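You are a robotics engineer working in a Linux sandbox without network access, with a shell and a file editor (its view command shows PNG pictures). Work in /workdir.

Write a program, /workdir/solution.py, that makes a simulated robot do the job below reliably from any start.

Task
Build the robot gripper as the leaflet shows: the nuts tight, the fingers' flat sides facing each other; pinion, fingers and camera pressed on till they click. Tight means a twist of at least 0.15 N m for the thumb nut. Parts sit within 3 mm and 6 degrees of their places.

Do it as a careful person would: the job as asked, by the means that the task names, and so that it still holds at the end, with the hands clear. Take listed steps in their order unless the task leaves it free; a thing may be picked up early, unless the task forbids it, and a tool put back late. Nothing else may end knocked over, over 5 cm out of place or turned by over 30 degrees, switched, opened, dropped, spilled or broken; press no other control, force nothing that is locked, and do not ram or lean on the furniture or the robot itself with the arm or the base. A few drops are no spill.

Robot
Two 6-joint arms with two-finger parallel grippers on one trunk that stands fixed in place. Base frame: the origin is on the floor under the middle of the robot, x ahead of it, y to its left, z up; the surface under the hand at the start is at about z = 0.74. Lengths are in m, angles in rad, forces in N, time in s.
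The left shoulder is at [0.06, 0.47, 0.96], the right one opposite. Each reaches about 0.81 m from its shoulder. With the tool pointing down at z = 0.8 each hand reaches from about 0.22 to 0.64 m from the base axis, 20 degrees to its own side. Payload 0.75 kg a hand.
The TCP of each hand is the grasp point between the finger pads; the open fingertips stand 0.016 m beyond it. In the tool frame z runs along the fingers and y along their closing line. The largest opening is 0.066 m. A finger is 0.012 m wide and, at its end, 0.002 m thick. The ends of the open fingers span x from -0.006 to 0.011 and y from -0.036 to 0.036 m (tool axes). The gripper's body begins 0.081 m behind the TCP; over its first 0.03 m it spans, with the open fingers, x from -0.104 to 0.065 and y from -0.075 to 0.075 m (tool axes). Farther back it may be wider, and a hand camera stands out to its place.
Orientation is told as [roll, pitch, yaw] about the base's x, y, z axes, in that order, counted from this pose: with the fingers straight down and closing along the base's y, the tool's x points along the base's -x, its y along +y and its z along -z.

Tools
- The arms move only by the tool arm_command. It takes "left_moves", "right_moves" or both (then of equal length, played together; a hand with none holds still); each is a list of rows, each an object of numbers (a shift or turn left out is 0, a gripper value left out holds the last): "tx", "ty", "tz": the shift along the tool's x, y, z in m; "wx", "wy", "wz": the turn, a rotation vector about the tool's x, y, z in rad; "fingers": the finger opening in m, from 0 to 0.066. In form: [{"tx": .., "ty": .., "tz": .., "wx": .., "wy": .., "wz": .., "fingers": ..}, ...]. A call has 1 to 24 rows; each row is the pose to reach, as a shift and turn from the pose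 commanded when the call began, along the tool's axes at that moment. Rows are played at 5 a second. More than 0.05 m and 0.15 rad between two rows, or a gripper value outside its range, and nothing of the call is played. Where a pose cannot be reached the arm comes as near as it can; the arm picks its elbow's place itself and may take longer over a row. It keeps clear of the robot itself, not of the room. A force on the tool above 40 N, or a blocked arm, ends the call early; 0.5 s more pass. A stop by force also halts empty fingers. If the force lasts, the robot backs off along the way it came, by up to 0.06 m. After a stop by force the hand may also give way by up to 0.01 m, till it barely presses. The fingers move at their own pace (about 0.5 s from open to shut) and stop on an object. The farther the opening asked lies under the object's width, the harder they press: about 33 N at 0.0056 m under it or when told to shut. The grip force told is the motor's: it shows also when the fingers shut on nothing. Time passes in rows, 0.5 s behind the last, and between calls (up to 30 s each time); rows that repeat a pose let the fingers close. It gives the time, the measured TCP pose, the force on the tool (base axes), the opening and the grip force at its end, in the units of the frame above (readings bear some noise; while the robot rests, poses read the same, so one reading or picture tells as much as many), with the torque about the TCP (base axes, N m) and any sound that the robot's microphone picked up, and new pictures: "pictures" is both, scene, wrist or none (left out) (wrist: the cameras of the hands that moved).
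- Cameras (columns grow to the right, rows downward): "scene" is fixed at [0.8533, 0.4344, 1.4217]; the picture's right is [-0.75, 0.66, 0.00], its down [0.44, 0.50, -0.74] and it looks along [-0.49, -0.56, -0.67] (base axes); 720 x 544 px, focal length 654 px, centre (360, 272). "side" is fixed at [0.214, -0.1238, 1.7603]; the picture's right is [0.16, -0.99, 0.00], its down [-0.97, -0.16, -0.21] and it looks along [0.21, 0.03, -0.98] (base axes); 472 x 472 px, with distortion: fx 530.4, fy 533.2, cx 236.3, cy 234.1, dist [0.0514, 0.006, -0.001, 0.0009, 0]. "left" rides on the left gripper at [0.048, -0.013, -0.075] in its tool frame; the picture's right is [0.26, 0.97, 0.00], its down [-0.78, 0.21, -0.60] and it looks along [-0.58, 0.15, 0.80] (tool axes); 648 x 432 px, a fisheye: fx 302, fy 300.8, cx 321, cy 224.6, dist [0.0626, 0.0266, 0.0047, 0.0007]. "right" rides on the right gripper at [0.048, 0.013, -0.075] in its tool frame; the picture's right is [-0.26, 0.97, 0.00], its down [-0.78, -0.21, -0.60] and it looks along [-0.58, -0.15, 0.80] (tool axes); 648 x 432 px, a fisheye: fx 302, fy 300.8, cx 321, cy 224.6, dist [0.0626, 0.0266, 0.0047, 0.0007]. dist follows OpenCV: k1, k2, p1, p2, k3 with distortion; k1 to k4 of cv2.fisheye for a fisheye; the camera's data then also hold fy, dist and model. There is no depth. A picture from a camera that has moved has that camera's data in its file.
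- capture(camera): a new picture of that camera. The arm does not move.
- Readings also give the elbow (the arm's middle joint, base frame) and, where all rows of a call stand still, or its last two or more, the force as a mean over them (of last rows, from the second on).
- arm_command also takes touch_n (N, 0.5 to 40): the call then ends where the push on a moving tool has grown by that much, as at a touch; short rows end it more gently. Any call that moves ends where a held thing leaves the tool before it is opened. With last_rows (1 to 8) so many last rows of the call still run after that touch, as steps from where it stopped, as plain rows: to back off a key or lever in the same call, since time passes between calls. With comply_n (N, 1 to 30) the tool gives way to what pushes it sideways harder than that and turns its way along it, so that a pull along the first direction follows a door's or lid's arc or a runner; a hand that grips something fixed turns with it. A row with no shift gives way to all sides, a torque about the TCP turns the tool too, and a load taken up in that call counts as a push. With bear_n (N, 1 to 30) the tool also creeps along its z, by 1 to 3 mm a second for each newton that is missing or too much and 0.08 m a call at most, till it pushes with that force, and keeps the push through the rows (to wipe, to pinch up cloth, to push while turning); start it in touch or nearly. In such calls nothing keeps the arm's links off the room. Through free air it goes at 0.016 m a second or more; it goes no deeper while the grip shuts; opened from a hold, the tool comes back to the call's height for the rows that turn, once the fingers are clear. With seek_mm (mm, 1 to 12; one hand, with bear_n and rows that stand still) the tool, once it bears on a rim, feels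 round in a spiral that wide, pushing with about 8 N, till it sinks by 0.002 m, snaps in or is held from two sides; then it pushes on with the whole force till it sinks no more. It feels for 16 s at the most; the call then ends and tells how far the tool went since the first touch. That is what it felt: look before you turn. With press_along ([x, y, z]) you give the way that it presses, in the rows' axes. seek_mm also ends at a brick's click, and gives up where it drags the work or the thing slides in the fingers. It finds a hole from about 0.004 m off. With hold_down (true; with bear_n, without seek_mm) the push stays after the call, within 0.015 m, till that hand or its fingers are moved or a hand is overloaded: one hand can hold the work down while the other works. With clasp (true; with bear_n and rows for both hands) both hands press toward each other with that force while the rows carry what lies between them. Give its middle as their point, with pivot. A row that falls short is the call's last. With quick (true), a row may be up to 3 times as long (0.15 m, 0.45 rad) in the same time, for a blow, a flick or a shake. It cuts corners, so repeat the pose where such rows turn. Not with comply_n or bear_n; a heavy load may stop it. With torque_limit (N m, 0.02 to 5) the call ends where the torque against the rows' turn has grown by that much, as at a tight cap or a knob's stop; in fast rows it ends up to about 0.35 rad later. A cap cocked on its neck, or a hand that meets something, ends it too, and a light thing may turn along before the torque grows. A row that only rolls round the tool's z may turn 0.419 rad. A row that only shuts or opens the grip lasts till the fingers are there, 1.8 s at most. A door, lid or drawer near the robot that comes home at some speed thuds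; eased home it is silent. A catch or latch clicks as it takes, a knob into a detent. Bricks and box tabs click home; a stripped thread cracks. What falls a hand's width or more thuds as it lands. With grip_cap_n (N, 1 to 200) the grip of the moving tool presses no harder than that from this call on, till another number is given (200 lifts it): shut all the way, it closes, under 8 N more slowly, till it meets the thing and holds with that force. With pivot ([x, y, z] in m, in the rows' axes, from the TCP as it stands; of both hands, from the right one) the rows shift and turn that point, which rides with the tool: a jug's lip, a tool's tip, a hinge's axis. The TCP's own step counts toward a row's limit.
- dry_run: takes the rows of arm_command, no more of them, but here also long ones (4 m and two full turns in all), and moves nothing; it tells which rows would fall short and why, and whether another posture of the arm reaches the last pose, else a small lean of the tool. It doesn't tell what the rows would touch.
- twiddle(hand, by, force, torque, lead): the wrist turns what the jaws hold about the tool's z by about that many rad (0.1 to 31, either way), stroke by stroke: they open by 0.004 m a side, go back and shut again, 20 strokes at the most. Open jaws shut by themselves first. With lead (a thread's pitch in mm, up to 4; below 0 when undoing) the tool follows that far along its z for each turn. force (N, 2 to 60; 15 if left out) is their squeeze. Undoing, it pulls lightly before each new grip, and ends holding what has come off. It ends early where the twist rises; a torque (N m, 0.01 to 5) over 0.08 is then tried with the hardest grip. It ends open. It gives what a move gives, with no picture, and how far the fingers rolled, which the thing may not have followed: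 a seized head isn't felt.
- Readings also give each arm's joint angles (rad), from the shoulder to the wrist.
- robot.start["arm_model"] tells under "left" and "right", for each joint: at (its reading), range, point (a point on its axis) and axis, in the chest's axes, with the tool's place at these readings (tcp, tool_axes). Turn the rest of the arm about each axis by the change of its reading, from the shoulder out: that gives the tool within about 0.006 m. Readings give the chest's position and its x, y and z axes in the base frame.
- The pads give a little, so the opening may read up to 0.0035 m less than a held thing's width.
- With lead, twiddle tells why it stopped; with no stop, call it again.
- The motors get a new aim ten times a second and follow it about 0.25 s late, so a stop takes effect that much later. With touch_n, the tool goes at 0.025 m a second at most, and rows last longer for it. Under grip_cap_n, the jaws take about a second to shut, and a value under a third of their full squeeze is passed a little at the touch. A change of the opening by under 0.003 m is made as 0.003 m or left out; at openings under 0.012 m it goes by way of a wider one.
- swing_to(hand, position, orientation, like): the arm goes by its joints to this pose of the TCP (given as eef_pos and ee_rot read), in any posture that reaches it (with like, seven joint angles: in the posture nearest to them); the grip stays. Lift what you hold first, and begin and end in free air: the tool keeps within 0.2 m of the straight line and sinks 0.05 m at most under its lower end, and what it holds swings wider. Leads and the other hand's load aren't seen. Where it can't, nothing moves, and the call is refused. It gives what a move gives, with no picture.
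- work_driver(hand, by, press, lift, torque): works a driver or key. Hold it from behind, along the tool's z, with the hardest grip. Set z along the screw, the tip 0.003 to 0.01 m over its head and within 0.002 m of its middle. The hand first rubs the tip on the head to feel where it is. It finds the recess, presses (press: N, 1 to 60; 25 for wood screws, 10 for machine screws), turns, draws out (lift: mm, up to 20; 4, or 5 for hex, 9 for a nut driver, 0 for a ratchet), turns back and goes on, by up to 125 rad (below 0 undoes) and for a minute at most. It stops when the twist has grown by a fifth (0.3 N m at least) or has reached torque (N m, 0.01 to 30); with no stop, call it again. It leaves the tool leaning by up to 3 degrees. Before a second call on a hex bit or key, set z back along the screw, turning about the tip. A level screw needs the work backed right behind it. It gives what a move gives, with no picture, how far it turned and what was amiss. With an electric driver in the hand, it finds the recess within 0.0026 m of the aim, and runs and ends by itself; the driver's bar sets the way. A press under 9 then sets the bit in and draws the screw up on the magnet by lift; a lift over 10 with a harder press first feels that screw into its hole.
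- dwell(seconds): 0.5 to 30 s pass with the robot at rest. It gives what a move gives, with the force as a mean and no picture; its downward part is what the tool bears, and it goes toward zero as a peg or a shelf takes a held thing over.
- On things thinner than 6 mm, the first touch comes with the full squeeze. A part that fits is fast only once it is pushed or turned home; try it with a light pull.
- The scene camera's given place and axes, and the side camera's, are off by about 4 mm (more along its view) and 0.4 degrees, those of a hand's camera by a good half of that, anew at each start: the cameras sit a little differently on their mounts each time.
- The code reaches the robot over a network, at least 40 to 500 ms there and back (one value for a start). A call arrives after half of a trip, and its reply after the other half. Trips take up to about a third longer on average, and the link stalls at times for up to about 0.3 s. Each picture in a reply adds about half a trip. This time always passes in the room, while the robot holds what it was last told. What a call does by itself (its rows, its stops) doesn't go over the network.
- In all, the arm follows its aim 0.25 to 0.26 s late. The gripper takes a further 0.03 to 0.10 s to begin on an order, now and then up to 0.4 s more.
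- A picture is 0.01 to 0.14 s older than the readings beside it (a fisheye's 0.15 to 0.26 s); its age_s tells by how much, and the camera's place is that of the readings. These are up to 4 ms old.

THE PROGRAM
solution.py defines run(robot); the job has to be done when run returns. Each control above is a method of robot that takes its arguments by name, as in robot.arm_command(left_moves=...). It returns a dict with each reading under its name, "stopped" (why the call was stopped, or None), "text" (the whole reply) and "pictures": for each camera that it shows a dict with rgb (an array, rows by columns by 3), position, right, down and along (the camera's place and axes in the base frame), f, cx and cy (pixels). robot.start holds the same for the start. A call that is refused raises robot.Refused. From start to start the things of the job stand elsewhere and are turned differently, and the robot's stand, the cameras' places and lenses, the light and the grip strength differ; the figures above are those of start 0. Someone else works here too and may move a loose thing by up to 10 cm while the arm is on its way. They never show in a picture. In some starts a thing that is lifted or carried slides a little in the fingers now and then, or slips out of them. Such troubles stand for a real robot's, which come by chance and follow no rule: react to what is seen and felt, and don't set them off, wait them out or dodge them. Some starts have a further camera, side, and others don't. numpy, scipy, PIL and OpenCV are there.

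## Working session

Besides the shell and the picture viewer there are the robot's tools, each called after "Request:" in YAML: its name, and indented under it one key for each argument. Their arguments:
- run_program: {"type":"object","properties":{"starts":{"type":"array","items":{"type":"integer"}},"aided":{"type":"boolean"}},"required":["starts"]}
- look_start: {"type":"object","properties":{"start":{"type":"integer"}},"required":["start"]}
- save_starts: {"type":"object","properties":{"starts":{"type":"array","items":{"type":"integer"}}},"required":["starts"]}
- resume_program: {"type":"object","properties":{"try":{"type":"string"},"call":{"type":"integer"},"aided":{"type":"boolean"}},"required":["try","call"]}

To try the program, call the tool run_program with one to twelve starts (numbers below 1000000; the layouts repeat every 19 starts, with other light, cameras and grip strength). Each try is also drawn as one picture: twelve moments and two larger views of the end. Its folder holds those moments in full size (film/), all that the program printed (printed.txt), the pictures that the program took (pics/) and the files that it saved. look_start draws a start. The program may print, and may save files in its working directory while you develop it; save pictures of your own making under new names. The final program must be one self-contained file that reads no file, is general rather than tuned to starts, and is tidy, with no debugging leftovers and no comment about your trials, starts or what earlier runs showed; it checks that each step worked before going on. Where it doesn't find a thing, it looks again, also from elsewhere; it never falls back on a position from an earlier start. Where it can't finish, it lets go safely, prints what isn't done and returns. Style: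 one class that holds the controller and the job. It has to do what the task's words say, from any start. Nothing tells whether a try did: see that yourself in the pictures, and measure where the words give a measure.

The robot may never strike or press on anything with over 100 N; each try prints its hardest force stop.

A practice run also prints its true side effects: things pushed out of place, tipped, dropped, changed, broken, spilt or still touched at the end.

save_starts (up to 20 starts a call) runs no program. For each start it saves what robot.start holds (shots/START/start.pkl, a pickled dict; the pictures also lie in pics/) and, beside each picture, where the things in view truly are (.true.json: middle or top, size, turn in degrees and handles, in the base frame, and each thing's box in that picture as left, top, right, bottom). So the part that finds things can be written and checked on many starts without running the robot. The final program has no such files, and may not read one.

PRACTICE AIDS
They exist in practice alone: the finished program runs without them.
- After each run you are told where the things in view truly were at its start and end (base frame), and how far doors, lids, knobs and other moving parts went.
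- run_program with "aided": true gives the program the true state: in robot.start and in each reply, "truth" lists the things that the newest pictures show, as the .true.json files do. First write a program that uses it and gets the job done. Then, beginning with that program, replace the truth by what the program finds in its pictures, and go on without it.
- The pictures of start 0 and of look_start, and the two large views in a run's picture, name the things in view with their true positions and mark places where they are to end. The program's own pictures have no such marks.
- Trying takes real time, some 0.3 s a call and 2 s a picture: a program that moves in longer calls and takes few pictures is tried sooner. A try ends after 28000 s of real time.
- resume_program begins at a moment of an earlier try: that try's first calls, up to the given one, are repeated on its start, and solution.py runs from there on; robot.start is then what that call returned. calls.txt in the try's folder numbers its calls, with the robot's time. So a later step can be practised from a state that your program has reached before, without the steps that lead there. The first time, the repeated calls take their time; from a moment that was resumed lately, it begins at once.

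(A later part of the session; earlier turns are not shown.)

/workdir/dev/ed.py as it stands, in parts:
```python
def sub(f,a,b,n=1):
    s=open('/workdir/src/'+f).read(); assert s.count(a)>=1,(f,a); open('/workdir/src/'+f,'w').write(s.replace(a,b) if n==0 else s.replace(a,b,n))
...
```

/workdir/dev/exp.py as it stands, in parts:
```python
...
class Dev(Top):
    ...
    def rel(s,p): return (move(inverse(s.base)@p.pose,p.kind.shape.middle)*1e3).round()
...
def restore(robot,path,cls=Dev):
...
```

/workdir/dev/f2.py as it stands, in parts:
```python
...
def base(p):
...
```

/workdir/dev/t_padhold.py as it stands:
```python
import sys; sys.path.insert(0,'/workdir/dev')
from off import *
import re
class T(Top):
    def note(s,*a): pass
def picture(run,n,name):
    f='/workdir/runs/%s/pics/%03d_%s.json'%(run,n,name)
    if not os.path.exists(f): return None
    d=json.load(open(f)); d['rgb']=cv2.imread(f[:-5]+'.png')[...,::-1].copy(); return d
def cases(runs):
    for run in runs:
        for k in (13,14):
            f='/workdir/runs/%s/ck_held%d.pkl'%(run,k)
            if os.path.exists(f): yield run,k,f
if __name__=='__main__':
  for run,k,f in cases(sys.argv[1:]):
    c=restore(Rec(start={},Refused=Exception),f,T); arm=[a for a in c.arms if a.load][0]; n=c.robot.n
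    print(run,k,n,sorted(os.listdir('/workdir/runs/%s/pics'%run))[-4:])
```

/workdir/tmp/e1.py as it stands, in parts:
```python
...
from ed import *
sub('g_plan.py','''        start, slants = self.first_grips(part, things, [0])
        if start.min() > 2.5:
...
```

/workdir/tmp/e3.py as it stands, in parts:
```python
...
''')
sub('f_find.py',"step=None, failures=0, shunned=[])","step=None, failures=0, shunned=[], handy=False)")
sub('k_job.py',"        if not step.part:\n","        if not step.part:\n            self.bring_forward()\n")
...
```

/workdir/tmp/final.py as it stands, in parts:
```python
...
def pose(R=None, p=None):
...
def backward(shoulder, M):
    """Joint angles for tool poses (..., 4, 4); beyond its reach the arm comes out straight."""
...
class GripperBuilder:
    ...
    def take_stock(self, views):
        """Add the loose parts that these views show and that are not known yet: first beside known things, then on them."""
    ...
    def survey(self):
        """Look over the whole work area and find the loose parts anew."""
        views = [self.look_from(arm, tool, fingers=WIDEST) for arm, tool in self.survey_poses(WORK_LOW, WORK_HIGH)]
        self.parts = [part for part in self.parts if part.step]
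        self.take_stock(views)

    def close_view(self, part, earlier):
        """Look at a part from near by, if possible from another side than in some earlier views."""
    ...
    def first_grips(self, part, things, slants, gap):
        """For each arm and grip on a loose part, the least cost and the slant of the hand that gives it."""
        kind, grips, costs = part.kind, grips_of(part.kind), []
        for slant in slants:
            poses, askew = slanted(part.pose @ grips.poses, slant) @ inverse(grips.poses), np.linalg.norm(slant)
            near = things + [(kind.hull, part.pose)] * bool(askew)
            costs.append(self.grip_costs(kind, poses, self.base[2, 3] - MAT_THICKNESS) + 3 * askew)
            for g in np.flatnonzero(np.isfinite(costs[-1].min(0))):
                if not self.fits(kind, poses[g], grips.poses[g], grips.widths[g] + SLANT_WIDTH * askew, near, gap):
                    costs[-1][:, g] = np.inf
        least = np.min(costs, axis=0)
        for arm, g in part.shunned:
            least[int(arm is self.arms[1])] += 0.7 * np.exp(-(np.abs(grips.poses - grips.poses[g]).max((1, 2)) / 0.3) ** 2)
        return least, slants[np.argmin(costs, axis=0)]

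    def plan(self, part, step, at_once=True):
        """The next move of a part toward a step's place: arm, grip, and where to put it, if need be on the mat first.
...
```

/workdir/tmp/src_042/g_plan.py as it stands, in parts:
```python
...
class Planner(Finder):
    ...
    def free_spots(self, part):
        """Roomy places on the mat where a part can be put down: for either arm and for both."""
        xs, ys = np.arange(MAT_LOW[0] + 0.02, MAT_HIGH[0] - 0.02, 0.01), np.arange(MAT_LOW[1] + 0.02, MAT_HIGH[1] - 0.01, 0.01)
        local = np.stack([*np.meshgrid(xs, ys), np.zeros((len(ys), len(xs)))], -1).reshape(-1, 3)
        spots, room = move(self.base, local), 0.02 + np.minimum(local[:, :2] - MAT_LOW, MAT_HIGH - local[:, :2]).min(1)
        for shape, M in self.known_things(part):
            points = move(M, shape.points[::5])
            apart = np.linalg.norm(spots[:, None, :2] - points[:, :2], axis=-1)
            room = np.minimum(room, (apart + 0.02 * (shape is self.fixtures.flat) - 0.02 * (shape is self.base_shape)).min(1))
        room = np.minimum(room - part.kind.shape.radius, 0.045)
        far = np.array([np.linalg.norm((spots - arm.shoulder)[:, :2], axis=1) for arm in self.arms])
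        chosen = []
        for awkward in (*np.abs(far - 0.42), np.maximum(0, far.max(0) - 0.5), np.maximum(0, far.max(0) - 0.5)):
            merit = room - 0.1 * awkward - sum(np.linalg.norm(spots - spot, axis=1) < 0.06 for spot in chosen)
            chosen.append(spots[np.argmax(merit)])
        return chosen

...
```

```bash
cd /workdir && cat > /tmp/lifts.py <<'EOF'
import glob,re
rows=[]
for p in sorted(glob.glob('runs/0[34][0-9]_start*/log.txt')):
    if p[5:8]<'035': continue
    L=open(p).read().split('\n')
    for i,l in enumerate(L):
        m=re.search(r'MOVE finger (\w+) (\w+) \[(\d+), (\d+)\] elbow \[(?:np.float64\()?([\d.]+).*w \d+ (\[.*\])',l)
        if not m: continue
        prev=[x for x in L[max(0,i-4):i] if 'inspect finger' in x]
        pos=re.search(r'\[ *(-?\d+)\. +(-?\d+)\.',prev[-1].split('tilt')[1]) if prev else None
        if not pos: continue
        x,y=int(pos[1]),int(pos[2])
        if abs(x+30)>5 or min(abs(y+155),abs(y+210))>5: continue
        res='?'
        for k in L[i+1:i+14]:
            if 'TROUBLE' in k: res=k.split('TROUBLE')[1][:40];break
            if 'hold sup' in k: res='ok '+k.split('in ')[1][5:40];break
        rows.append((float(m[5]),m[1],m[2],int(m[3]),m[6],p[5:17],res))
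rows.sort()
print(len(rows))
for r in rows:
    if r[0]<0.85 or not r[-1].startswith('ok') or r[3]>29: print(r)
EOF
python /tmp/lifts.py; sed -n 1,80p dev/exp.py | cut -c1-200
```

```text
119
(0.39, 'left', 'final', 38, '[ 0. -3. 25.]', '035_start11/', ' the left arm was stopped: stopped in ro')
(0.55, 'left', 'down', 45, '[ 0. -3. 35.]', '043_start80/', ' the left arm was stopped: stopped in ro')
(0.57, 'left', 'down', 45, '[ 0. -3. 35.]', '043_start80/', ' the left arm was stopped: stopped in ro')
(0.59, 'left', 'down', 45, '[ 0. -3. 35.]', '043_start80/', ' the left arm was stopped: stopped in ro')
(0.6, 'left', 'down', 45, '[ 0. -3. 35.]', '043_start80/', ' the left arm was stopped: stopped in ro')
(0.61, 'left', 'down', 45, '[ 0. -3. 35.]', '043_start80/', ' the left arm was stopped: stopped in ro')
(0.61, 'left', 'down', 45, '[ 0. -3. 35.]', '043_start80/', ' the left arm was stopped: stopped in ro')
(0.61, 'left', 'down', 45, '[ 0. -3. 35.]', '043_start80/', 'ok [-0.5 -1.1  0.3 -0.7  0.7 -0.4] #22')
(0.66, 'left', 'final', 30, '[ 0. -3. 35.]', '040_start68/', 'ok [-0.7  0.2  0.7 -0.8  0.9  0.6] #23')
(0.69, 'left', 'down', 30, '[ 0. -3. 35.]', '043_start80/', 'ok [-0.4  0.  -0.6  0.9  0.3  0.3] #18')
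(0.8, 'right', 'down', 0, '[ 0. -3. 25.]', '035_start10/', 'ok [ 0.3  0.4 -0.6  1.2 -0.8  0.1] #19')
(0.8, 'right', 'down', 0, '[ 0. -3. 25.]', '035_start4/l', 'ok [ 0.  -1.1 -1.2 -0.5 -0.4  0.2] #19')
(0.8, 'right', 'down', 0, '[ 0. -3. 25.]', '040_start67/', 'ok [-0.3 -0.2 -0.5  0.7 -0.1  0.5] #19')
(0.8, 'right', 'down', 0, '[ 0. -3. 25.]', '042_start86/', 'ok [-0.1 -0.4  0.1  0.2  0.1  0.1] #20')
(0.83, 'right', 'down', 0, '[ 0. -3. 25.]', '035_start11/', 'ok [-0.1 -0.1 -1.2  0.6 -0.   0.4] #20')
(0.83, 'right', 'down', 0, '[ 0. -3. 25.]', '037_start30/', 'ok [ 0.1 -0.8 -0.2  0.2 -0.3 -0.2] #19')
(0.83, 'right', 'down', 0, '[ 0. -3. 25.]', '043_start87/', 'ok [-0.  -0.1 -0.8  0.4 -0.2  0.2] #19')
(0.84, 'right', 'down', 0, '[ 0. -3. 25.]', '040_start68/', ' the hand met something beside the finge')
(1.42, 'right', 'down', 52, '[ 0. -3. 15.]', '040_start67/', 'ok [-0.1  0.4  0.6  0.5  0.1 -0.4] #21')
(1.42, 'right', 'down', 52, '[ 0. -3. 15.]', '042_start86/', 'ok [ 0.   1.3  0.4  1.4  0.5 -1.1] #22')
(1.43, 'right', 'down', 52, '[ 0. -3. 25.]', '035_start10/', 'ok [-0.6  0.2  0.3  1.2  1.3 -0.4] #21')
(1.67, 'right', 'final', 30, '[ 0. -3. 25.]', '037_start34/', 'ok [-0.2  1.1 -0.8  0.4  0.1  0.1] #21')
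(1.67, 'right', 'final', 30, '[ 0. -3. 25.]', '037_start37/', 'ok [-0.7  0.3 -0.6  0.3  1.3  0.6] #21')
(1.67, 'right', 'final', 30, '[ 0. -3. 25.]', '043_start110', 'ok [ 0.2  0.7 -0.5  0.1 -0.2 -0.4] #21')
(1.68, 'right', 'final', 30, '[ 0. -3. 25.]', '037_start33/', 'ok [ 0.2  1.1 -2.  -0.3 -0.6 -0.7] #21')
(1.68, 'right', 'final', 30, '[ 0. -3. 25.]', '042_start91/', 'ok [-0.4  0.2  1.5 -0.5  0.2 -0.1] #22')
(1.68, 'right', 'final', 30, '[ 0. -3. 25.]', '043_start77/', 'ok [-0.5  0.2  0.2 -0.2  1.  -0.4] #26')
(1.68, 'right', 'final', 30, '[ 0. -3. 25.]', '043_start90/', 'ok [ 0.1  0.5 -0.5 -0.4 -0.1 -0.3] #23')
(1.68, 'right', 'final', 30, '[ 0. -3. 25.]', '043_start94/', 'ok [-0.1  0.6 -0.4 -0.3  0.3  0.3] #21')
(1.69, 'right', 'final', 30, '[ 0. -3. 25.]', '035_start1/l', 'ok [-0.6  0.6 -0.4 -0.   0.7 -0.1] #30')
(1.69, 'right', 'final', 30, '[ 0. -3. 25.]', '040_start58/', 'ok [ 0.1  0.2 -0.5 -0.4 -1.   0.3] #25')
(1.71, 'right', 'final', 30, '[ 0. -3. 25.]', '037_start36/', 'ok [ 0.4  0.1 -0.8 -0.1 -0.7 -0.1] #28')
(1.71, 'right', 'final', 30, '[ 0. -3. 25.]', '042_start69/', 'ok [-0.2 -0.1 -0.4 -0.6 -0.1 -0.3] #23')
(1.72, 'right', 'final', 30, '[ 0. -3. 25.]', '040_start50/', 'ok [-0.4 -0.4  0.5 -0.   0.3  0.4] #21')
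(1.72, 'right', 'final', 30, '[ 0. -3. 25.]', '043_start88/', 'ok [-0.2  0.4 -0.4  0.4  0.4 -0.4] #23')
import sys; sys.path.insert(0,'/workdir/dev')
from dbg import *
import dbg,traceback,resource
cv2.setNumThreads(1)
Top=[v for v in vars(dbg._top).values() if isinstance(v,type) and issubclass(v,Core)]; Top=max(Top,key=lambda c:len(c.__mro__))
class Proxy:
    def __init__(s,r,n=0): s.r,s.n,s.start,s.Refused=r,n,r.start,r.Refused
    def __getattr__(s,k):
        f=getattr(s.r,k)
        def g(*a,**kw):
            s.n+=1
            try: r=f(*a,**kw)
            except s.Refused as e: open('calls.log','a').write('%d %s REFUSED %s\n'%(s.n,k,e)); raise
            if 'text' in r:
                t=[l for l in r['text'].split('\n') if l and not l.startswith(('left_','right_','chest','time_s','right joints allow','left joints allow'))]
                open('calls.log','a').write('%d %.1f %s %s\n'%(s.n,r.get('time_s',0),k,t or ''))
            return r
        return g
def r1(x,k=1e3): return (np.asarray(x)*k).round(1)
class Dev(Top):
    pic=0; hp=0
    def hand_view(s,arm,picture=None):
        v=Top.hand_view(s,arm,picture); v.rgb=np.asarray(s.reply['pictures'][arm.name]['rgb']); return v
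    def shot(s,tag,view,groups,camera=None,**k):
        s.pic+=1
        try: cv2.imwrite('%03d_%s.jpg'%(s.pic,tag),overlay(view,groups,camera,**k)[...,::-1],[1,88])
        except Exception as e: s.say('no shot',e)
        return '#%d'%s.pic
    def say(s,*a):
        t=' '.join(str(x) for x in ('[%d %.0f]'%(s.robot.n,s.reply['time_s']),*a)); open('log.txt','a').write(t+'\n')
    def heard(s):
        return sorted(set(l[:70] for l in s.reply['text'].split('\n') if l and not l.startswith(('left_','right_','chest','time','stops so far','right joints allow','left joints allow','Pictures','pic
    def rel(s,p): return (move(inverse(s.base)@p.pose,p.kind.shape.middle)*1e3).round()
    def asm(s,b): return [(sh,b@N) for sh,N in s.assembly()]
    def lg(s,arm): return ((s.lag(arm)-leads(arm,arm.q)[0])*1e3).round().astype(int)
    def note(s,tag,*a):
        if tag=='inspect': v,p,r=a; s.say(tag,p.kind.name,'%.2f rival %.2f tilt %.0f'%(p.score,r,np.degrees(np.arccos(np.clip(p.pose[2,2],-1,1)))),s.rel(p),s.shot(tag,v,[[(p.kind.shape,p.pose)]]))
        elif tag=='anchor': s.say(tag,a[0].name,a[0].anchored,s.lg(a[0]))
        elif tag=='base': s.say(tag,'%.2f %d'%(a[1].support,a[1].count))
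        elif tag=='geometry': s.geo='rms %.2f'%np.sqrt(np.mean(a[1]**2))
        elif tag=='survey': s.say(tag,len(a[0]))
        elif tag=='ready': s.say(tag,s.geo,pr(s.base).round(1),len(s.parts),[(p.kind.name,round(p.score,2)) for p in s.parts if p.score<0.75]); s.save('ready')
        elif tag=='open end': s.say(tag,'%.2f'%a[1],a[2])
        elif tag=='move': p,P=a; s.say('MOVE',p.kind.name,P.arm.name,'final' if P.final else 'down',[round(np.degrees(np.arccos(min(1,-(M@P.grip)[2,2])))) for M in (p.pose,P.place)],'elbow',[round(bac
        elif tag=='hover': v,f,p=a; s.say(tag,'%.2f'%f.score,pr(inverse(p.pose)@f.pose).round(1),s.shot(tag,v,[[(f.kind.shape,f.pose)]]))
        elif tag=='down': s.say(tag,pr(inverse(a[1])@a[0].tool).round(1))
        elif tag=='shut': s.say(tag,a[0].name,pr(inverse(a[1])@a[0].tool).round(1),'open %.1f of %.1f'%(a[0].opening*1e3,a[2].width*1e3),s.reply[a[0].name+'_grip_force'])
        elif tag=='hold': v,arm,f=a; c=contrast(v,arm.mount,arm.load.kind.shape,f.pose,arm.load.kind.colour); s.say(' ',tag,'sup %.2f n %d in %.2f'%(f.support,f.count,c.inside),pr(inverse(arm.load.hol
        elif tag=='assembly':
            v,f,g=a; L=v.arm.load; s.last_asm=f.support
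            s.say(' ',tag,'sup %.2f n %d'%(f.support,f.count),pr(inverse(s.base)@f.pose).round(1),s.shot(tag,v,[s.asm(f.pose)]+([[(L.kind.shape,v.tool@L.hold)]] if L else [])))
        elif tag=='slider': v,b,k,f,B,y,cn,sm=a; s.say(' ',tag,k,'y %.0f fill %.0f/%d sup %.2f n %d'%(y*1e3,sm,cn,f.support,f.count),r1(move(f.pose,PEG*(1,k,1))-PEG*(1,k,1)),r1(turn_vector(f.pose[:3,:
        elif tag=='try': job,e,arm,aside=a; s.say('TRY',job.step.name,job.landings,r1(e[:2]),'aim',r1(aside),'z %.1f'%((e[2]-job.step.depth)*1e3),r1(e[3:],57.3),'enc %.1f'%(arm.tool[2,3]*1e3),'Fz',arm
        elif tag=='sink': s.say('SINK','left %.1f'%(a[2]*1e3),'F',a[1].force,s.lg(a[1]),s.heard())
        elif tag=='press': s.say('PRESS',a[2],'dz %.1f'%(a[3]*1e3),'F',a[1].force,s.heard())
        elif tag=='home': job,e,arm=a; s.say('HOME',r1(e[:3]),r1(e[3:],57.3),'F',arm.force,'snap' in s.sounds)
        elif tag=='nudge': s.say('NUDGE',a[0].name,r1(a[1]),'ahead',r1(a[2]),'open',r1(a[0].opening),s.heard())
        elif tag=='started': s.say('STARTED',r1(a[1][:3]),a[2],s.heard())
        elif tag=='turned': s.say(' ',tag,(a[1] or '')[:60],'twist %.2f'%a[2],s.lg(a[0]),a[0].force,s.reply[a[0].name+'_wrist_torque'])
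        elif tag=='creep': s.say(' ',tag,a[1],'twist %.2f'%a[2],'q5 %.3f'%a[0].q[5],s.lg(a[0]),s.reply[a[0].name+'_wrist_torque'],'%.1f'%(a[0].opening*1e3),s.heard())
        elif tag=='stroke': st,arm,d,n,tight=a; s.say('STROKE',arm.name,'tilt %.0f'%np.degrees(np.arccos(min(1,-arm.tool[2,2]))),d,'of',n-1,'turns %.2f'%(st.turned/6.283),tight,'%.1f'%(arm.opening*1e3
        elif tag=='placed':
            v,p,f,b,fill=a; s.say('PLACED',p.kind.name,'sup %.2f n %d fill %.2f'%(f.support,f.count,fill),r1(move(f.pose,p.kind.shape.middle)-move(p.place,p.kind.shape.middle)),r1(turn_vector(f.pose[:
        elif tag=='fetched': s.save('held%d'%s.no(a[0]))
        elif tag=='trouble':
            s.say('TROUBLE',a[0] if isinstance(a[0],Trouble) else 'EXC '+traceback.format_exc()); s.troubles=getattr(s,'troubles',0)+1
            if s.troubles>s.most_troubles: raise SystemExit
        elif tag=='done': s.say('DONE',s.no(a[0]),a[0].name,'cpu %.0f'%time.process_time(),'mem',resource.getrusage(0).ru_maxrss//1024); s.save('done%d'%s.no(a[0])); s.after(s.no(a[0]))
        elif tag=='log': s.say(*a)
    most_troubles=8; last=99
    def after(s,i):
        if i>=s.last: raise SystemExit
    def no(s,st): return [x is st for x in s.steps].index(True)
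    def save(s,name):
        r,rep=s.robot,s.reply; s.robot=None; s.reply={k:v for k,v in rep.items() if k!='pictures'}
        G={k:v.grips for k,v in s.kit.items()}
        for k in s.kit.values(): k.grips=None
        pickle.dump((r.n,s.__dict__),open('ck_%s.pkl'%name,'wb')); s.robot,s.reply=r,rep; s.say('ck',name,r.n)
        for k,v in s.kit.items(): v.grips=G[k]
def restore(robot,path,cls=Dev):
```

```bash
cd /workdir && sed -n 80,120p dev/exp.py | cut -c1-220; cat dev/t_level.py | head -30; ls runs/043_start80 | grep ck_; grep -n "REGRIP =\|^def grips_of" -A3 src/*.py | head -20
```

```text
def restore(robot,path,cls=Dev):
    n,d=pickle.load(open(path,'rb')); c=cls.__new__(cls); c.__dict__.update(d); c.robot=Proxy(robot,n)
    for k,v in make_kit().items(): c.kit[k].__dict__.update(v.__dict__)
    for a,b in zip(c.steps,steps_of_leaflet()): a.depth=b.depth; a.number=b.number; a.__dict__.setdefault('doubts',0); a.__dict__.setdefault('turned',0); a.__dict__.setdefault('firm_at',None)
    c.base_shape,c.base_red=base_shape(); c.fixtures=fixture_shapes(); c.trouble=None
    c.troubles=0
    for p in c.parts: p.__dict__.setdefault('handy',False); p.__dict__.setdefault('sure',0)
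    if 'time_s' in robot.start: c.take_readings(robot.start)
    return c
def load_ck(path):
    n,d=pickle.load(open(path,'rb')); c=Dev.__new__(Dev); c.__dict__.update(d); return c
def guarded(c,f):
    try: f()
    except SystemExit: pass
    except Exception: c.say('CRASH',traceback.format_exc()); print('CRASH',traceback.format_exc()[-300:])
    print('done',sum(s.done for s in c.steps),'troubles',getattr(c,'troubles',0),'calls',c.robot.n,'time %.0f'%c.reply['time_s'])

def go_on(c):
    def f():
        for arm in c.arms:
            if arm.load and arm.load.job:
                try: c.finish_part(arm,arm.load.job)
                except Trouble as e: c.note('trouble',e); c.persist(c.recover)
        c.finish(c.build())
    guarded(c,f)
import sys; sys.path.insert(0,'/workdir/dev')
from t_padhold import *
def replay(run,k,count,leak):
    f='/workdir/runs/%s/ck_held%d.pkl'%(run,k)
    c=restore(Rec(start={},Refused=Exception),f,T); arm=[a for a in c.arms if a.load][0]; n=c.robot.n; job=arm.load.job
    J=[x for m in range(n-3,n+100) for x in glob.glob(os.path.dirname(f)+'/pics/%03d_%s.json'%(m,arm.name))]
    dist=lambda x:np.linalg.norm(json.load(open(x))['position']-move(arm.read,arm.mount[:3,3]))
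    j=[x for x in J if dist(x)<min(map(dist,J))+0.002][-1]; told=inverse(arm.read)@place_of(json.load(open(j))); out=[]
    for x in J[J.index(j)+1:][:count]:
        d=json.load(open(x)); d['rgb']=cv2.imread(x[:-5]+'.png')[...,::-1].copy()
        arm.read=place_of(d)@inverse(told); arm.q=backward(arm.shoulder,arm.read)+arm.zero; arm.tool=forward(arm.shoulder,arm.q); c.reply['pictures']={arm.name:d}
        M=job.base; job.base=nudged(M,np.r_[0,0,0,leak*turn_vector(turn_onto(M[:3,2],UP))],move(M,UP*0.06))
        off=c.observe(arm,job); out.append(np.r_[r1(off[:3]-UP*job.step.depth),r1(turn_vector(job.base[:3,:3]@c.base[:3,:3].T),57.3)[:2]])
    return np.array(out)
if __name__=='__main__':
    for a in sys.argv[1:]:
        run,k,count=a.split(':'); R=[replay(run,int(k),int(count),leak) for leak in (0,0.5,1)]; print(a)
        for rows in zip(*R): print('   '+' | '.join(' '.join('%5.1f'%x for x in r) for r in rows))
ck_done0.pkl
ck_done1.pkl
ck_done10.pkl
ck_done11.pkl
ck_done12.pkl
ck_done13.pkl
ck_done14.pkl
ck_done15.pkl
ck_done2.pkl
ck_done3.pkl
ck_done4.pkl
ck_done5.pkl
ck_done6.pkl
ck_done7.pkl
ck_done8.pkl
ck_done9.pkl
ck_held0.pkl
ck_held1.pkl
ck_held10.pkl
ck_held11.pkl
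ck_held12.pkl
ck_held13.pkl
ck_held14.pkl
ck_held15.pkl
ck_held2.pkl
ck_held3.pkl
ck_held4.pkl
ck_held5.pkl
ck_held6.pkl
ck_held7.pkl
ck_held8.pkl
ck_held9.pkl
ck_ready.pkl
src/d_kit.py:231:def grips_of(kind):
src/d_kit.py-232-    """All ways to hold a part: the tool's pose in the part's axes, the part's width there, and a cost."""
src/d_kit.py-233-    if kind.grips is None:
src/d_kit.py-234-        found = []
```

```bash
cd /workdir && sed -n 60,274p src/d_kit.py
```

```text
                            block(-3.8, 3.8, 5.2, 14.8, 18, 29)]),
        'keeper': make_shape([block(-7.5, 7.5, -74, 74, 0, 4, 3.5)],
                             [(circle(0, y, z, 3.4), s) for y in (62, -62) for z, s in ((4, 1), (0, -1))], 1.5),
        'nut': make_shape([rod(0, 0, 10.7, 4, 16), rod(0, 0, 6.5, 0, 4)],
                          [(circle(0, 0, 16, 3.1), 1), (circle(0, 0, 0, 3.1), -1)]),
        'finger': make_shape([block(-8, 8, -9, 9, 0, 11.8), (outline(-8, 8, -9, 9, 11.8), outline(-8, 8, -9, -0.1, 48)),
                              block(-5.45, 5.45, -6.9, -2.1, 48, 64.8)], [(outline(-4, 4, -5, 5, 0), -1)]),
        'pad': make_shape([block(-8.8, 8.8, -5.8, 5.8, 0.1, 21.8)]),
        'camera': make_shape([block(-10.75, 10.75, -12.8, 12.8, 11.5, 34.3, 1.2), block(-4, 4, -6, 6, 0, 11.5),
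                              rod(0, 0, 6.9, 34.3, 42.9)], [(circle(0, 0, 42.9, 4.6), 1)]),
    }


def make_kit():
    """Each kind of part: its colours, its count, the turns that leave it alike, and its holds.

    A hold is a point (mm), the line along which the fingers close, the width there (mm) and a cost;
    holds that cost 1 or more serve only to move a part on the mat."""
    half, full = [np.eye(3), rot_z(np.pi)], [rot_z(a) for a in np.arange(24) * np.pi / 12]
    dark = ('grey', 'black', 'white')
    kinds = [
        Rec(name='servo', colours=('black',) + dark, count=1, alike=half[:1],
            holds=[((0, y, z), X, 24, abs(y) / 40 + (z - 23) / 20) for y in (-10, 0, 10) for z in (23, 30)]
            + [((0, 0, 23), Y, 45, 0.1), ((0, 0, 30), Y, 45, 0.5), ((0, -10, 17), UP, 34, 1)]),
        Rec(name='track', colours=('white',), count=1, alike=half,
            holds=[((0, y, z), X, 60, (y / 40) ** 2 + (z - 8) / 12) for y in (-39, -20, 0, 20, 39) for z in (8, 13)]),
        Rec(name='pinion', colours=('orange', 'yellow'), count=1, alike=full,
            holds=[((0, 0, 13), X, 13, 0), ((0, 0, 15.5), X, 13, 0.1), ((0, 0, 5.5), X, 20, 0.9), ((0, 0, 2), X, 20, 1),
                   ((0, 0, 8), UP, 16, 1.5)]),
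        Rec(name='rack', colours=('blue',), count=2, alike=half[:1],
            holds=[((0, 10, 13), Y, 20, 0), ((0, 10, 17), Y, 20, 0.3), ((0, 10, 18.5), X, 16, 0.35),
                   ((0, 10, 24), X, 7.6, 0.5), ((0, 10, 24), Y, 9.6, 0.5), ((-5, 10, 11), Y, 20, 0.5), ((6, 10, 8), Y, 20, 1)]
            + [((13.15, y, 7), X, 7.7, 1) for y in (32, 52)] + [((13.15, y, 5), UP, 10, 1) for y in (32, 52)]),
        Rec(name='keeper', colours=('white',), count=2, alike=half + [rot_x(np.pi), rot_y(np.pi)],
            holds=[((0, y, z), X, 15, (y / 60) ** 2 + abs(y) / 300 + cost)
                   for y in (-48, -15, 0, 15, 48) for z, cost in ((3.5, 0), (0.5, 0), (5, 0.3), (-1, 0.3))]),
        Rec(name='nut', colours=('yellow', 'orange'), count=4, alike=full,
            holds=[((0, 0, 10), X, 21.5, 0), ((0, 0, 14), X, 21.5, 0.4), ((0, 0, 6), X, 21.5, 1), ((0, 0, 8), UP, 16, 1.5)]),
        Rec(name='finger', colours=('red',), count=2, alike=half[:1],
            holds=[((0, -3, z), X, 16, abs(z - 25) / 40) for z in (8, 15, 25, 35, 44)]
            + [((0, 0, 8), Y, 18, 1), ((0, -4.5, 56), X, 10.9, 1), ((0, -4.5, 56), Y, 4.8, 1)]),
        Rec(name='pad', colours=('black',) + dark, count=2, alike=half,
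            holds=[((0, 0, z), line, width, cost + abs(z - 11) / 15) for z in (6, 11, 16)
                   for line, width, cost in ((X, 18, 0), (Y, 12, 1))]
            + [((0, y, 11), X, 18, cost) for y, cost in ((-3, 0.5), (3, 0.5), (-5, 1), (5, 1))] + [((0, 0, 11), UP, 22, 1.5)]),
        Rec(name='camera', colours=dark, count=1, alike=half,
            holds=[((0, 0, z), line, width, abs(z - 22) / 20) for z in (17, 22, 30) for line, width in ((Y, 26), (X, 22))]),
    ]
    shapes = part_shapes()
    for kind in kinds:
        kind.shape = kind.core = kind.hull = shapes[kind.name]
        if kind.name == 'pinion':
            kind.core = make_shape([rod(0, 0, 9, 0, 2), rod(0, 0, 6, 2, 16)])
            kind.hull = make_shape([rod(0, 0, 10.35, 0, 8), rod(0, 0, 6.35, 8, 16)])
        kind.shape.colours, kind.colour = kind.colours, kind.colours[0]
        kind.centre = centre_of(kind.core)
        kind.round = len(kind.alike) == len(full)
        looks = kind.alike + [rot_x(np.pi), rot_y(np.pi)] * (kind.name == 'pad')
        kind.alike, kind.looks_alike = (np.array([pose(R, kind.shape.middle - R @ kind.shape.middle) for R in turns])
                                        for turns in (kind.alike, looks))
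        kind.rests = distinct(kind, resting_ups(kind.core), 0.1)
        kind.ups = np.array([N[:3, :3] @ up for up in kind.rests for N in kind.alike])
        kind.stands = kind.rests[:1] + [up for up in kind.rests[1:] if kind.round and abs(up[2]) < 0.3
                                        or footing(kind, turn_onto(up, UP), unit(circle(0, 0, 0, 1))).min() > 0.2]
        kind.leans = distinct(kind, spread_directions(110), 0.22)
        kind.edge_count = mean_edge_count(kind.shape)
        kind.upright = 3 if kind.name == 'nut' else 1.5
        kind.dip, kind.drop = (2.5 * MM, 3 * MM) if kind.name == 'keeper' else (0, 0)
        kind.clicks = kind.name in ('pinion', 'finger', 'camera')
        kind.forces = (14, 21, 27, 32, 36, 36) if kind.clicks else {'keeper': (), 'pad': (12, 22, 22)}.get(kind.name, (10,))
        kind.play = {'rack': 8, 'pad': 4.5}.get(kind.name, 2.8) * MM
        kind.snug = {'camera': 1.5, 'pad': 4.5}.get(kind.name, 0) * MM
        kind.grips = None
    return {kind.name: kind for kind in kinds}


def mean_edge_count(shape):
    """How many edge points a picture of a shape shows on average."""
    counts = []
    for way in spread_directions(12):
        f1, f2 = shape.n1 @ way, shape.n2 @ way
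        facing = np.where(shape.kind == 1, f1 * f2 < 0, np.maximum(f1, f2) > 0.03)
        counts.append((~blocked(shape, shape.middle + way, shape.points[facing])).sum())
    return np.mean(counts)


def spread_directions(n):
    z, a = 1 - (2 * np.arange(n) + 1) / n, np.arange(n) * np.pi * (3 - np.sqrt(5))
    return np.stack([np.sqrt(1 - z * z) * np.cos(a), np.sqrt(1 - z * z) * np.sin(a), z], -1)


def centre_of(shape):
    cloud = np.stack(np.meshgrid(*np.linspace(shape.low, shape.high, 25)[1::2].T), -1).reshape(-1, 3)
    return cloud[depth_in(shape, cloud) > 0].mean(0)


def resting_ups(shape):
    """The directions, in a shape's axes, that point up when it rests on a level surface."""
    centre = centre_of(shape)
    faces = np.unique(ConvexHull(shape.corners).equations.round(6), axis=0)
    heights = -(faces[:, :3] @ centre + faces[:, 3])
    feet = centre + faces[:, :3] * heights[:, None]
    stable = (feet @ faces[:, :3].T + faces[:, 3]).max(1) < 1e-6
    return -faces[stable, :3][np.argsort(faces[stable, 2])]


def at_rest(kind, M):
    return (kind.ups @ M[2, :3]).max() > 0.995


def footing(kind, R, ways):
    """How far a part that rests turned by R can be tilted toward each of some level directions before it topples."""
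    corners = (kind.core.corners - kind.centre) @ R.T
    low = corners[:, 2].min()
    return np.arctan2((corners[corners[:, 2] < low + 0.05 * MM] @ ways.T).max(0), -low)


def tipped(kind, M, grips):
    """For each grip, a pose on one edge from which a part tips to its rest at M, and that keeps the hand more upright."""
    shape, fingers = kind.shape, (M @ grips)[:, :3, 2]
    ways = unit(fingers * (1, 1, 0))
    angles = np.clip(np.arccos(np.clip(-fingers[:, 2], -1, 1)) - 0.5, 0, 0.55 * np.maximum(footing(kind, M[:3, :3], ways), 0))
    poses = np.tile(M, (len(grips), 1, 1))
    poses[:, :3, :3] = Rotation.from_rotvec(np.cross(UP, ways) * angles[:, None]).as_matrix() @ M[:3, :3]
    poses[:, :2, 3] = (move(M, shape.middle) - poses[:, :3, :3] @ shape.middle)[:, :2]
    poses[:, 2, 3] = move(M, shape.corners)[:, 2].min() - (poses[:, 2, :3] @ shape.corners.T).min(1)
    return poses


def distinct(kind, ups, angle):
    kept = []
    for up in ups:
        if all((kind.alike[:, :3, :3] @ up @ other).max() < np.cos(angle) for other in kept):
            kept.append(up)
    return kept


def turn_onto(a, b):
    """The shortest rotation that takes direction a to direction b."""
    axis = np.cross(a, b)
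    if np.linalg.norm(axis) < 1e-6:
        return np.eye(3) if a @ b > 0 else turn(np.pi * unit(np.cross(a, X if abs(a[0]) < 0.9 else Y)))
    return turn(unit(axis) * np.arctan2(np.linalg.norm(axis), a @ b))


def laid(shape, R, xy, floor):
    """The pose of a shape turned by R, with its middle over xy, that just touches a floor."""
    return pose(R, np.r_[xy - (R @ shape.middle)[:2], floor - (shape.corners @ R[2]).min()])


def postures(kind, ups, steps):
    """Rotations that bring each of these directions up, at so many headings; of alike ones only one."""
    out = []
    for up in ups:
        same = int((kind.alike[:, :3, :3] @ up @ up > 0.9999).sum())
        out += [rot_z(2 * np.pi * i / steps) @ turn_onto(up, UP) for i in range(max(1, steps // same))]
    return out


def distance_between(a, A, b, B, reach=0.02):
    """The distance between two shapes at poses A and B (negative inside each other), counted up to a reach."""
    least = reach
    if np.linalg.norm(move(A, a.middle) - move(B, b.middle)) < a.radius + b.radius + reach:
        D = inverse(A) @ B
        for shape, points in ((a, move(D, b.points)), (b, move(inverse(D), a.points))):
            points = points[((points > shape.low - least) & (points < shape.high + least)).all(1)]
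            if len(points):
                least = min(least, -depth_in(shape, points).max())
    return least


def grips_of(kind):
    """All ways to hold a part: the tool's pose in the part's axes, the part's width there, and a cost."""
    if kind.grips is None:
        found = []
        for (point, line, width, cost), sign, a in itertools.product(kind.holds, (1, -1), np.radians(np.arange(0, 360, 7.5))):
            z = turn(line * a) @ (X if line[2] else -UP)
            R = np.stack([np.cross(sign * line, z), sign * line, z], 1)
            grip = pose(R, np.array(point) * MM - R @ PADS)
            if distance_between(PALM, grip, kind.hull, np.eye(4)) > 3 * MM and all(
                    distance_between(JAW, grip @ N, kind.hull, np.eye(4), 0.002) > 0.3 * MM for N in jaw_poses((width + 2) * MM)):
                turns = kind.alike[:12] if kind.round and not line[2] else [np.eye(4)]
                found += [(N @ grip, width * MM, cost) for N in turns]
        poses, widths, costs = map(np.array, zip(*found))
        kind.grips = Rec(poses=poses, widths=widths, costs=costs.astype(np.float32))
    return kind.grips


def slanted(tools, slant):
    """Tool poses turned about their finger pads by a slant: angles about the upright and about their own x and y."""
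    at_pads = tools @ pose(rot_x(slant[1]) @ rot_y(slant[2]), PADS)
    at_pads[..., :3, :3] = rot_z(slant[0]) @ at_pads[..., :3, :3]
    return at_pads @ shift(-PADS)


def unlike(kind, A, B):
    """The angle between two poses of a part, short of the turns that leave its outline alike."""
    traces = np.einsum('ij,nji->n', A[:3, :3].T @ B[:3, :3], kind.looks_alike[:, :3, :3])
    return float(np.arccos(np.clip((traces.max() - 1) / 2, -1, 1)))


def steps_of_leaflet():
    """The leaflet's steps: the kind of part, its pose in the base's axes, how deep it goes on (mm), and its slider.

    A slider is a rack with its finger and pad; it is free to move along the track."""
    half = rot_z(np.pi)
    steps = [('servo', None, (0, -11, 6), 12, 0), ('track', None, (0, 0, 42), 26.4, 0), ('pinion', None, (0, 0, 51), 5.6, 0),
             ('rack', None, (0, -42, 46), 11, -1), ('rack', half, (0, 42, 46), 11, 1),
             ('keeper', None, (22.5, 0, 57), 11.4, 0), ('keeper', None, (-22.5, 0, 57), 11.4, 0)]
    steps += [('nut', None, (x, y, 61.5), 6.9, 0) for x, y in STUDS]
    steps += [('finger', half, (0, -32, 65), 10, -1), ('finger', None, (0, 32, 65), 10, 1),
              ('pad', None, (0, -27.5, 113.2), 16.3, -1), ('pad', None, (0, 27.5, 113.2), 16.3, 1),
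              ('camera', None, (-49, 0, 8.5), 11.5, 0)]
    return [Rec(number=number, name=name, place=pose(R, np.array(p) * MM), depth=depth * MM, slider=slider,
                part=None, done=False, doubts=0, turned=0, firm_at=None) for number, (name, R, p, depth, slider) in enumerate(steps)]
```

```bash
cd /workdir && cp -r src tmp/src_043 && cat dev/ed.py | head -30 && python - <<'EOF'
import sys; sys.path.insert(0,'dev')
from ed import *
sub('g_plan',"""        least = np.min(costs, axis=0)
        for arm, g in part.shunned:
""","""        least = np.min(costs, axis=0)
        if kind.name == 'finger':  # it binds on its peg in a nearly straight arm, which cannot give way
            least += [8 * np.fmax(0, 0.8 - backward(arm.shoulder, part.pose @ grips.poses)[:, 2]) for arm in self.arms]
        for arm, g in part.shunned:
""")
sub('f_find',"""        self.parts = [part for part in self.parts if part.step]
        self.note('survey', views)
        self.take_stock(views)
""","""        earlier, self.parts = self.parts, [part for part in self.parts if part.step]
        self.note('survey', views)
        self.take_stock(views)
        for part, old in itertools.product(self.parts, earlier):
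            if part.kind is old.kind and (np.abs(part.pose - old.pose) < (0.2, 0.2, 0.2, 0.006)).all():
                part.shunned = old.shunned
""")
EOF
cat > /tmp/t_fin.py <<'EOF'
import sys; sys.path.insert(0,'/workdir/dev')
from exp import *
class T(Dev):
    def note(s,tag,*a):
        if tag=='plan': s.total=a[0]
for a in sys.argv[1:]:
    run,k=a.split(':'); k=int(k)
    c=restore(Rec(start={},Refused=Exception),'/workdir/runs/%s/ck_done%d.pkl'%(run,k-1),T)
    step=c.steps[k]
    loose=[p for p in c.parts if p.kind.name=='finger' and not p.step]
    p=min(loose,key=lambda part:np.linalg.norm((part.pose-c.base@step.place)[:3,3]))
    for i in range(2):
        P=c.plan(p,step)
        print(a,c.rel(p),P.arm.name,P.final,'%.2f'%c.total,[round(np.degrees(np.arccos(min(1,-(M@P.grip)[2,2])))) for M in (p.pose,P.place)],[float(round(backward(P.arm.shoulder,M@P.grip)[2],2)) for M in (p.pose,P.place)],P.place[:3,3].round(3),'up',P.place[2,2].round(2))
        p.shunned.append((P.arm,P.index))
EOF
python /tmp/t_fin.py 043_start80:11 043_start80:12 040_start68:11 040_start68:12 043_start87:11 043_start87:12 042_start86:12
```

```text
def sub(f,a,b,n=1):
    s=open('/workdir/src/'+f).read(); assert s.count(a)>=1,(f,a); open('/workdir/src/'+f,'w').write(s.replace(a,b) if n==0 else s.replace(a,b,n))
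def method(f,name,new,indent='    '):
    import re
    s=open('/workdir/src/'+f).read(); a=s.index('\n'+indent+'def %s('%name)+1
    m=re.search(r'\n+(?=%s(def |# ---)|[A-Za-z#])'%indent,s[a+5:]); b=a+5+m.start() if m else len(s.rstrip('\n'))
    new=new.strip('\n')
    if not new: b+=len(m.group(0)) if m else 0
    open('/workdir/src/'+f,'w').write(s[:a]+new+s[b:])
043_start80:11 [ -30. -155.   31.] left False 1.93 [23, 22] [0.57, 1.92] [0.35 0.24 0.75] up 1.0
043_start80:11 [ -30. -155.   31.] left False 2.10 [23, 22] [0.52, 1.92] [0.35 0.24 0.75] up 1.0
043_start80:12 [ -30. -211.   33.] left False 2.81 [45, 36] [0.53, 2.07] [0.35 0.24 0.75] up 0.99
043_start80:12 [ -30. -211.   33.] left False 3.51 [45, 36] [0.53, 2.07] [0.35 0.24 0.75] up 0.99
040_start68:11 [ -31. -155.   32.] right False 1.55 [0, 0] [0.85, 0.92] [ 0.33 -0.    0.75] up 1.0
040_start68:11 [ -31. -155.   32.] right False 1.55 [0, 0] [0.82, 0.93] [ 0.33 -0.    0.75] up 1.0
040_start68:12 [ -29. -157.   31.] left True 1.11 [30, 30] [0.68, 1.33] [0.47 0.13 0.81] up 1.0
040_start68:12 [ -29. -157.   31.] right False 1.50 [0, 0] [0.81, 0.94] [ 0.33 -0.    0.75] up 1.0
043_start87:11 [ -32. -155.   32.] right False 1.55 [0, 0] [0.84, 0.87] [ 0.34 -0.    0.75] up 1.0
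043_start87:11 [ -32. -155.   32.] right False 1.55 [0, 0] [0.8, 0.89] [ 0.34 -0.    0.75] up 1.0
043_start87:12 [ -31. -210.   32.] right False 1.50 [1, 0] [1.11, 0.92] [ 0.34 -0.    0.75] up 1.0
043_start87:12 [ -31. -210.   32.] right False 1.50 [1, 0] [1.08, 0.9] [ 0.34 -0.    0.75] up 1.0
042_start86:12 [ -32. -210.   32.] right False 3.97 [53, 39] [1.44, 0.47] [0.39 0.17 0.75] up 0.97
042_start86:12 [ -32. -210.   32.] right False 4.58 [53, 42] [1.68, 0.54] [0.39 0.17 0.75] up 0.98Traceback (most recent call last):
  File "<stdin>", line 3, in <module>
  File "/workdir/dev/ed.py", line 2, in sub
    s=open('/workdir/src/'+f).read(); assert s.count(a)>=1,(f,a); open('/workdir/src/'+f,'w').write(s.replace(a,b) if n==0 else s.replace(a,b,n))
      ~~~~^^^^^^^^^^^^^^^^^^^
FileNotFoundError: [Errno 2] No such file or directory: '/workdir/src/g_plan'
```

```bash
cd /workdir && python - <<'EOF'
import sys; sys.path.insert(0,'dev')
from ed import *
sub('g_plan.py',"""        least = np.min(costs, axis=0)
        for arm, g in part.shunned:
""","""        least = np.min(costs, axis=0)
        if kind.name == 'finger':  # it binds on its peg in a nearly straight arm, which cannot give way
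            least += [8 * np.fmax(0, 0.8 - backward(arm.shoulder, part.pose @ grips.poses)[:, 2]) for arm in self.arms]
        for arm, g in part.shunned:
""")
sub('f_find.py',"""        self.parts = [part for part in self.parts if part.step]
        self.note('survey', views)
        self.take_stock(views)
""","""        earlier, self.parts = self.parts, [part for part in self.parts if part.step]
        self.note('survey', views)
        self.take_stock(views)
        for part, old in itertools.product(self.parts, earlier):
            if part.kind is old.kind and (np.abs(part.pose - old.pose) < (0.2, 0.2, 0.2, 0.006)).all():
                part.shunned = old.shunned
""")
EOF
cat >> /tmp/t_fin.py <<'EOF'
    print('   spots',[ (s[:2].round(3).tolist()) for s in c.free_spots(p)], [(q.kind.name,q.pose[:2,3].round(2).tolist()) for q in c.parts if not q.step])
EOF
python /tmp/t_fin.py 043_start80:11 043_start80:12 040_start68:12 042_start86:12 040_start67:12 035_start10:12
```

```text
043_start80:11 [ -30. -155.   31.] left False 2.53 [30, 29] [0.76, 1.71] [0.35 0.24 0.75] up 1.0
043_start80:11 [ -30. -155.   31.] left False 2.77 [30, 29] [0.73, 1.93] [0.35 0.24 0.75] up 1.0
   spots [[0.412, -0.201], [0.348, 0.24], [0.523, -0.083], [0.523, -0.143]] [('finger', [0.44, -0.11]), ('finger', [0.44, -0.06]), ('camera', [0.42, 0.31]), ('pad', [0.33, -0.16]), ('pad', [0.32, -0.0])]
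043_start80:12 [ -30. -211.   33.] right False 4.21 [23, 23] [1.41, 0.59] [ 0.52 -0.08  0.75] up 1.0
043_start80:12 [ -30. -211.   33.] right False 4.23 [23, 23] [1.4, 0.58] [ 0.52 -0.08  0.75] up 1.0
   spots [[0.412, -0.201], [0.348, 0.24], [0.523, -0.083], [0.523, -0.143]] [('finger', [0.44, -0.11]), ('camera', [0.42, 0.31]), ('pad', [0.33, -0.16]), ('pad', [0.32, -0.0])]
040_start68:12 [ -29. -157.   31.] right False 1.50 [0, 0] [0.81, 0.94] [ 0.33 -0.    0.75] up 1.0
040_start68:12 [ -29. -157.   31.] right False 1.88 [23, 23] [1.23, 1.38] [ 0.33 -0.    0.75] up 1.0
   spots [[0.41, -0.202], [0.36, 0.258], [0.52, -0.082], [0.33, -0.002]] [('finger', [0.44, -0.06]), ('camera', [0.46, 0.29]), ('pad', [0.37, -0.08]), ('pad', [0.33, 0.07])]
042_start86:12 [ -32. -210.   32.] right False 3.97 [53, 39] [1.44, 0.47] [0.39 0.17 0.75] up 0.97
042_start86:12 [ -32. -210.   32.] right False 4.58 [53, 42] [1.68, 0.54] [0.39 0.17 0.75] up 0.98
   spots [[0.461, -0.252], [0.411, 0.238], [0.391, 0.178], [0.571, -0.131]] [('finger', [0.48, -0.16]), ('camera', [0.62, 0.14]), ('pad', [0.41, -0.03]), ('pad', [0.4, -0.06])]
040_start67:12 [ -32. -210.   31.] right False 4.00 [53, 39] [1.46, 0.47] [0.39 0.17 0.75] up 0.97
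040_start67:12 [ -32. -210.   31.] right False 4.70 [53, 39] [1.46, 0.47] [0.39 0.17 0.75] up 0.97
   spots [[0.461, -0.252], [0.422, 0.258], [0.392, 0.178], [0.571, -0.132]] [('finger', [0.48, -0.16]), ('camera', [0.63, 0.14]), ('pad', [0.4, -0.06]), ('pad', [0.41, -0.03])]
035_start10:12 [ -31. -210.   32.] right False 4.01 [52, 39] [1.48, 0.47] [0.39 0.17 0.75] up 0.97
035_start10:12 [ -31. -210.   32.] right False 4.71 [52, 39] [1.48, 0.47] [0.39 0.17 0.75] up 0.97
   spots [[0.461, -0.252], [0.411, 0.238], [0.391, 0.178], [0.571, -0.132]] [('finger', [0.49, -0.16]), ('camera', [0.63, 0.14]), ('pad', [0.4, -0.06]), ('pad', [0.41, -0.03])]
```

```bash
cd /workdir && python - <<'EOF'
import sys; sys.path.insert(0,'dev')
from ed import *
sub('g_plan.py',"""        chosen = []
        for awkward in (*np.abs(far - 0.42), np.maximum(0, far.max(0) - 0.5), np.maximum(0, far.max(0) - 0.5)):
""","""        chosen, for_both = [], np.maximum(0, far.max(0) - 0.5)
        for awkward in (*np.abs(far - 0.42), for_both, for_both, 6 * for_both + 5 * (room < 0)):
""")
EOF
python /tmp/t_fin.py 043_start80:11 043_start80:12 040_start68:12 042_start86:12 040_start67:12 035_start10:12; grep -n "MAT_LOW\b.*=" src/*.py | head -2
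```

```text
043_start80:11 [ -30. -155.   31.] right False 1.55 [0, 0] [0.81, 0.74] [ 0.38 -0.    0.75] up 1.0
043_start80:11 [ -30. -155.   31.] right False 1.58 [7, 8] [0.93, 0.75] [ 0.38 -0.    0.75] up 1.0
   spots [[0.412, -0.201], [0.348, 0.24], [0.523, -0.083], [0.523, -0.143], [0.375, -0.001]] [('finger', [0.44, -0.11]), ('finger', [0.44, -0.06]), ('camera', [0.42, 0.31]), ('pad', [0.33, -0.16]), ('pad', [0.32, -0.0])]
043_start80:12 [ -30. -211.   33.] right False 1.50 [0, 0] [1.1, 0.74] [ 0.38 -0.    0.75] up 1.0
043_start80:12 [ -30. -211.   33.] right False 1.50 [0, 0] [1.07, 0.73] [ 0.38 -0.    0.75] up 1.0
   spots [[0.412, -0.201], [0.348, 0.24], [0.523, -0.083], [0.523, -0.143], [0.375, -0.001]] [('finger', [0.44, -0.11]), ('camera', [0.42, 0.31]), ('pad', [0.33, -0.16]), ('pad', [0.32, -0.0])]
040_start68:12 [ -29. -157.   31.] right False 1.50 [0, 0] [0.81, 0.94] [ 0.33 -0.    0.75] up 1.0
040_start68:12 [ -29. -157.   31.] right False 1.88 [23, 23] [1.23, 1.38] [ 0.33 -0.    0.75] up 1.0
   spots [[0.41, -0.202], [0.36, 0.258], [0.52, -0.082], [0.33, -0.002], [0.31, -0.062]] [('finger', [0.44, -0.06]), ('camera', [0.46, 0.29]), ('pad', [0.37, -0.08]), ('pad', [0.33, 0.07])]
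042_start86:12 [ -32. -210.   32.] right False 1.75 [0, 0] [1.07, 0.73] [ 0.37 -0.    0.75] up 1.0
042_start86:12 [ -32. -210.   32.] right False 1.75 [0, 0] [1.05, 0.76] [ 0.37 -0.    0.75] up 1.0
   spots [[0.461, -0.252], [0.411, 0.238], [0.391, 0.178], [0.571, -0.131], [0.371, -0.002]] [('finger', [0.48, -0.16]), ('camera', [0.62, 0.14]), ('pad', [0.41, -0.03]), ('pad', [0.4, -0.06])]
040_start67:12 [ -32. -210.   31.] right False 1.77 [0, 0] [1.07, 0.73] [ 0.37 -0.    0.75] up 1.0
040_start67:12 [ -32. -210.   31.] right False 1.77 [0, 0] [1.05, 0.76] [ 0.37 -0.    0.75] up 1.0
   spots [[0.461, -0.252], [0.422, 0.258], [0.392, 0.178], [0.571, -0.132], [0.371, -0.002]] [('finger', [0.48, -0.16]), ('camera', [0.63, 0.14]), ('pad', [0.4, -0.06]), ('pad', [0.41, -0.03])]
035_start10:12 [ -31. -210.   32.] right False 1.75 [0, 0] [1.06, 0.73] [ 0.37 -0.    0.75] up 1.0
035_start10:12 [ -31. -210.   32.] right False 1.75 [0, 0] [1.04, 0.76] [ 0.37 -0.    0.75] up 1.0
   spots [[0.461, -0.252], [0.411, 0.238], [0.391, 0.178], [0.571, -0.132], [0.371, -0.002]] [('finger', [0.49, -0.16]), ('camera', [0.63, 0.14]), ('pad', [0.4, -0.06]), ('pad', [0.41, -0.03])]
src/d_kit.py:7:MAT_LOW, MAT_HIGH = np.array([-0.185, -0.36]), np.array([0.115, 0.36])
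```

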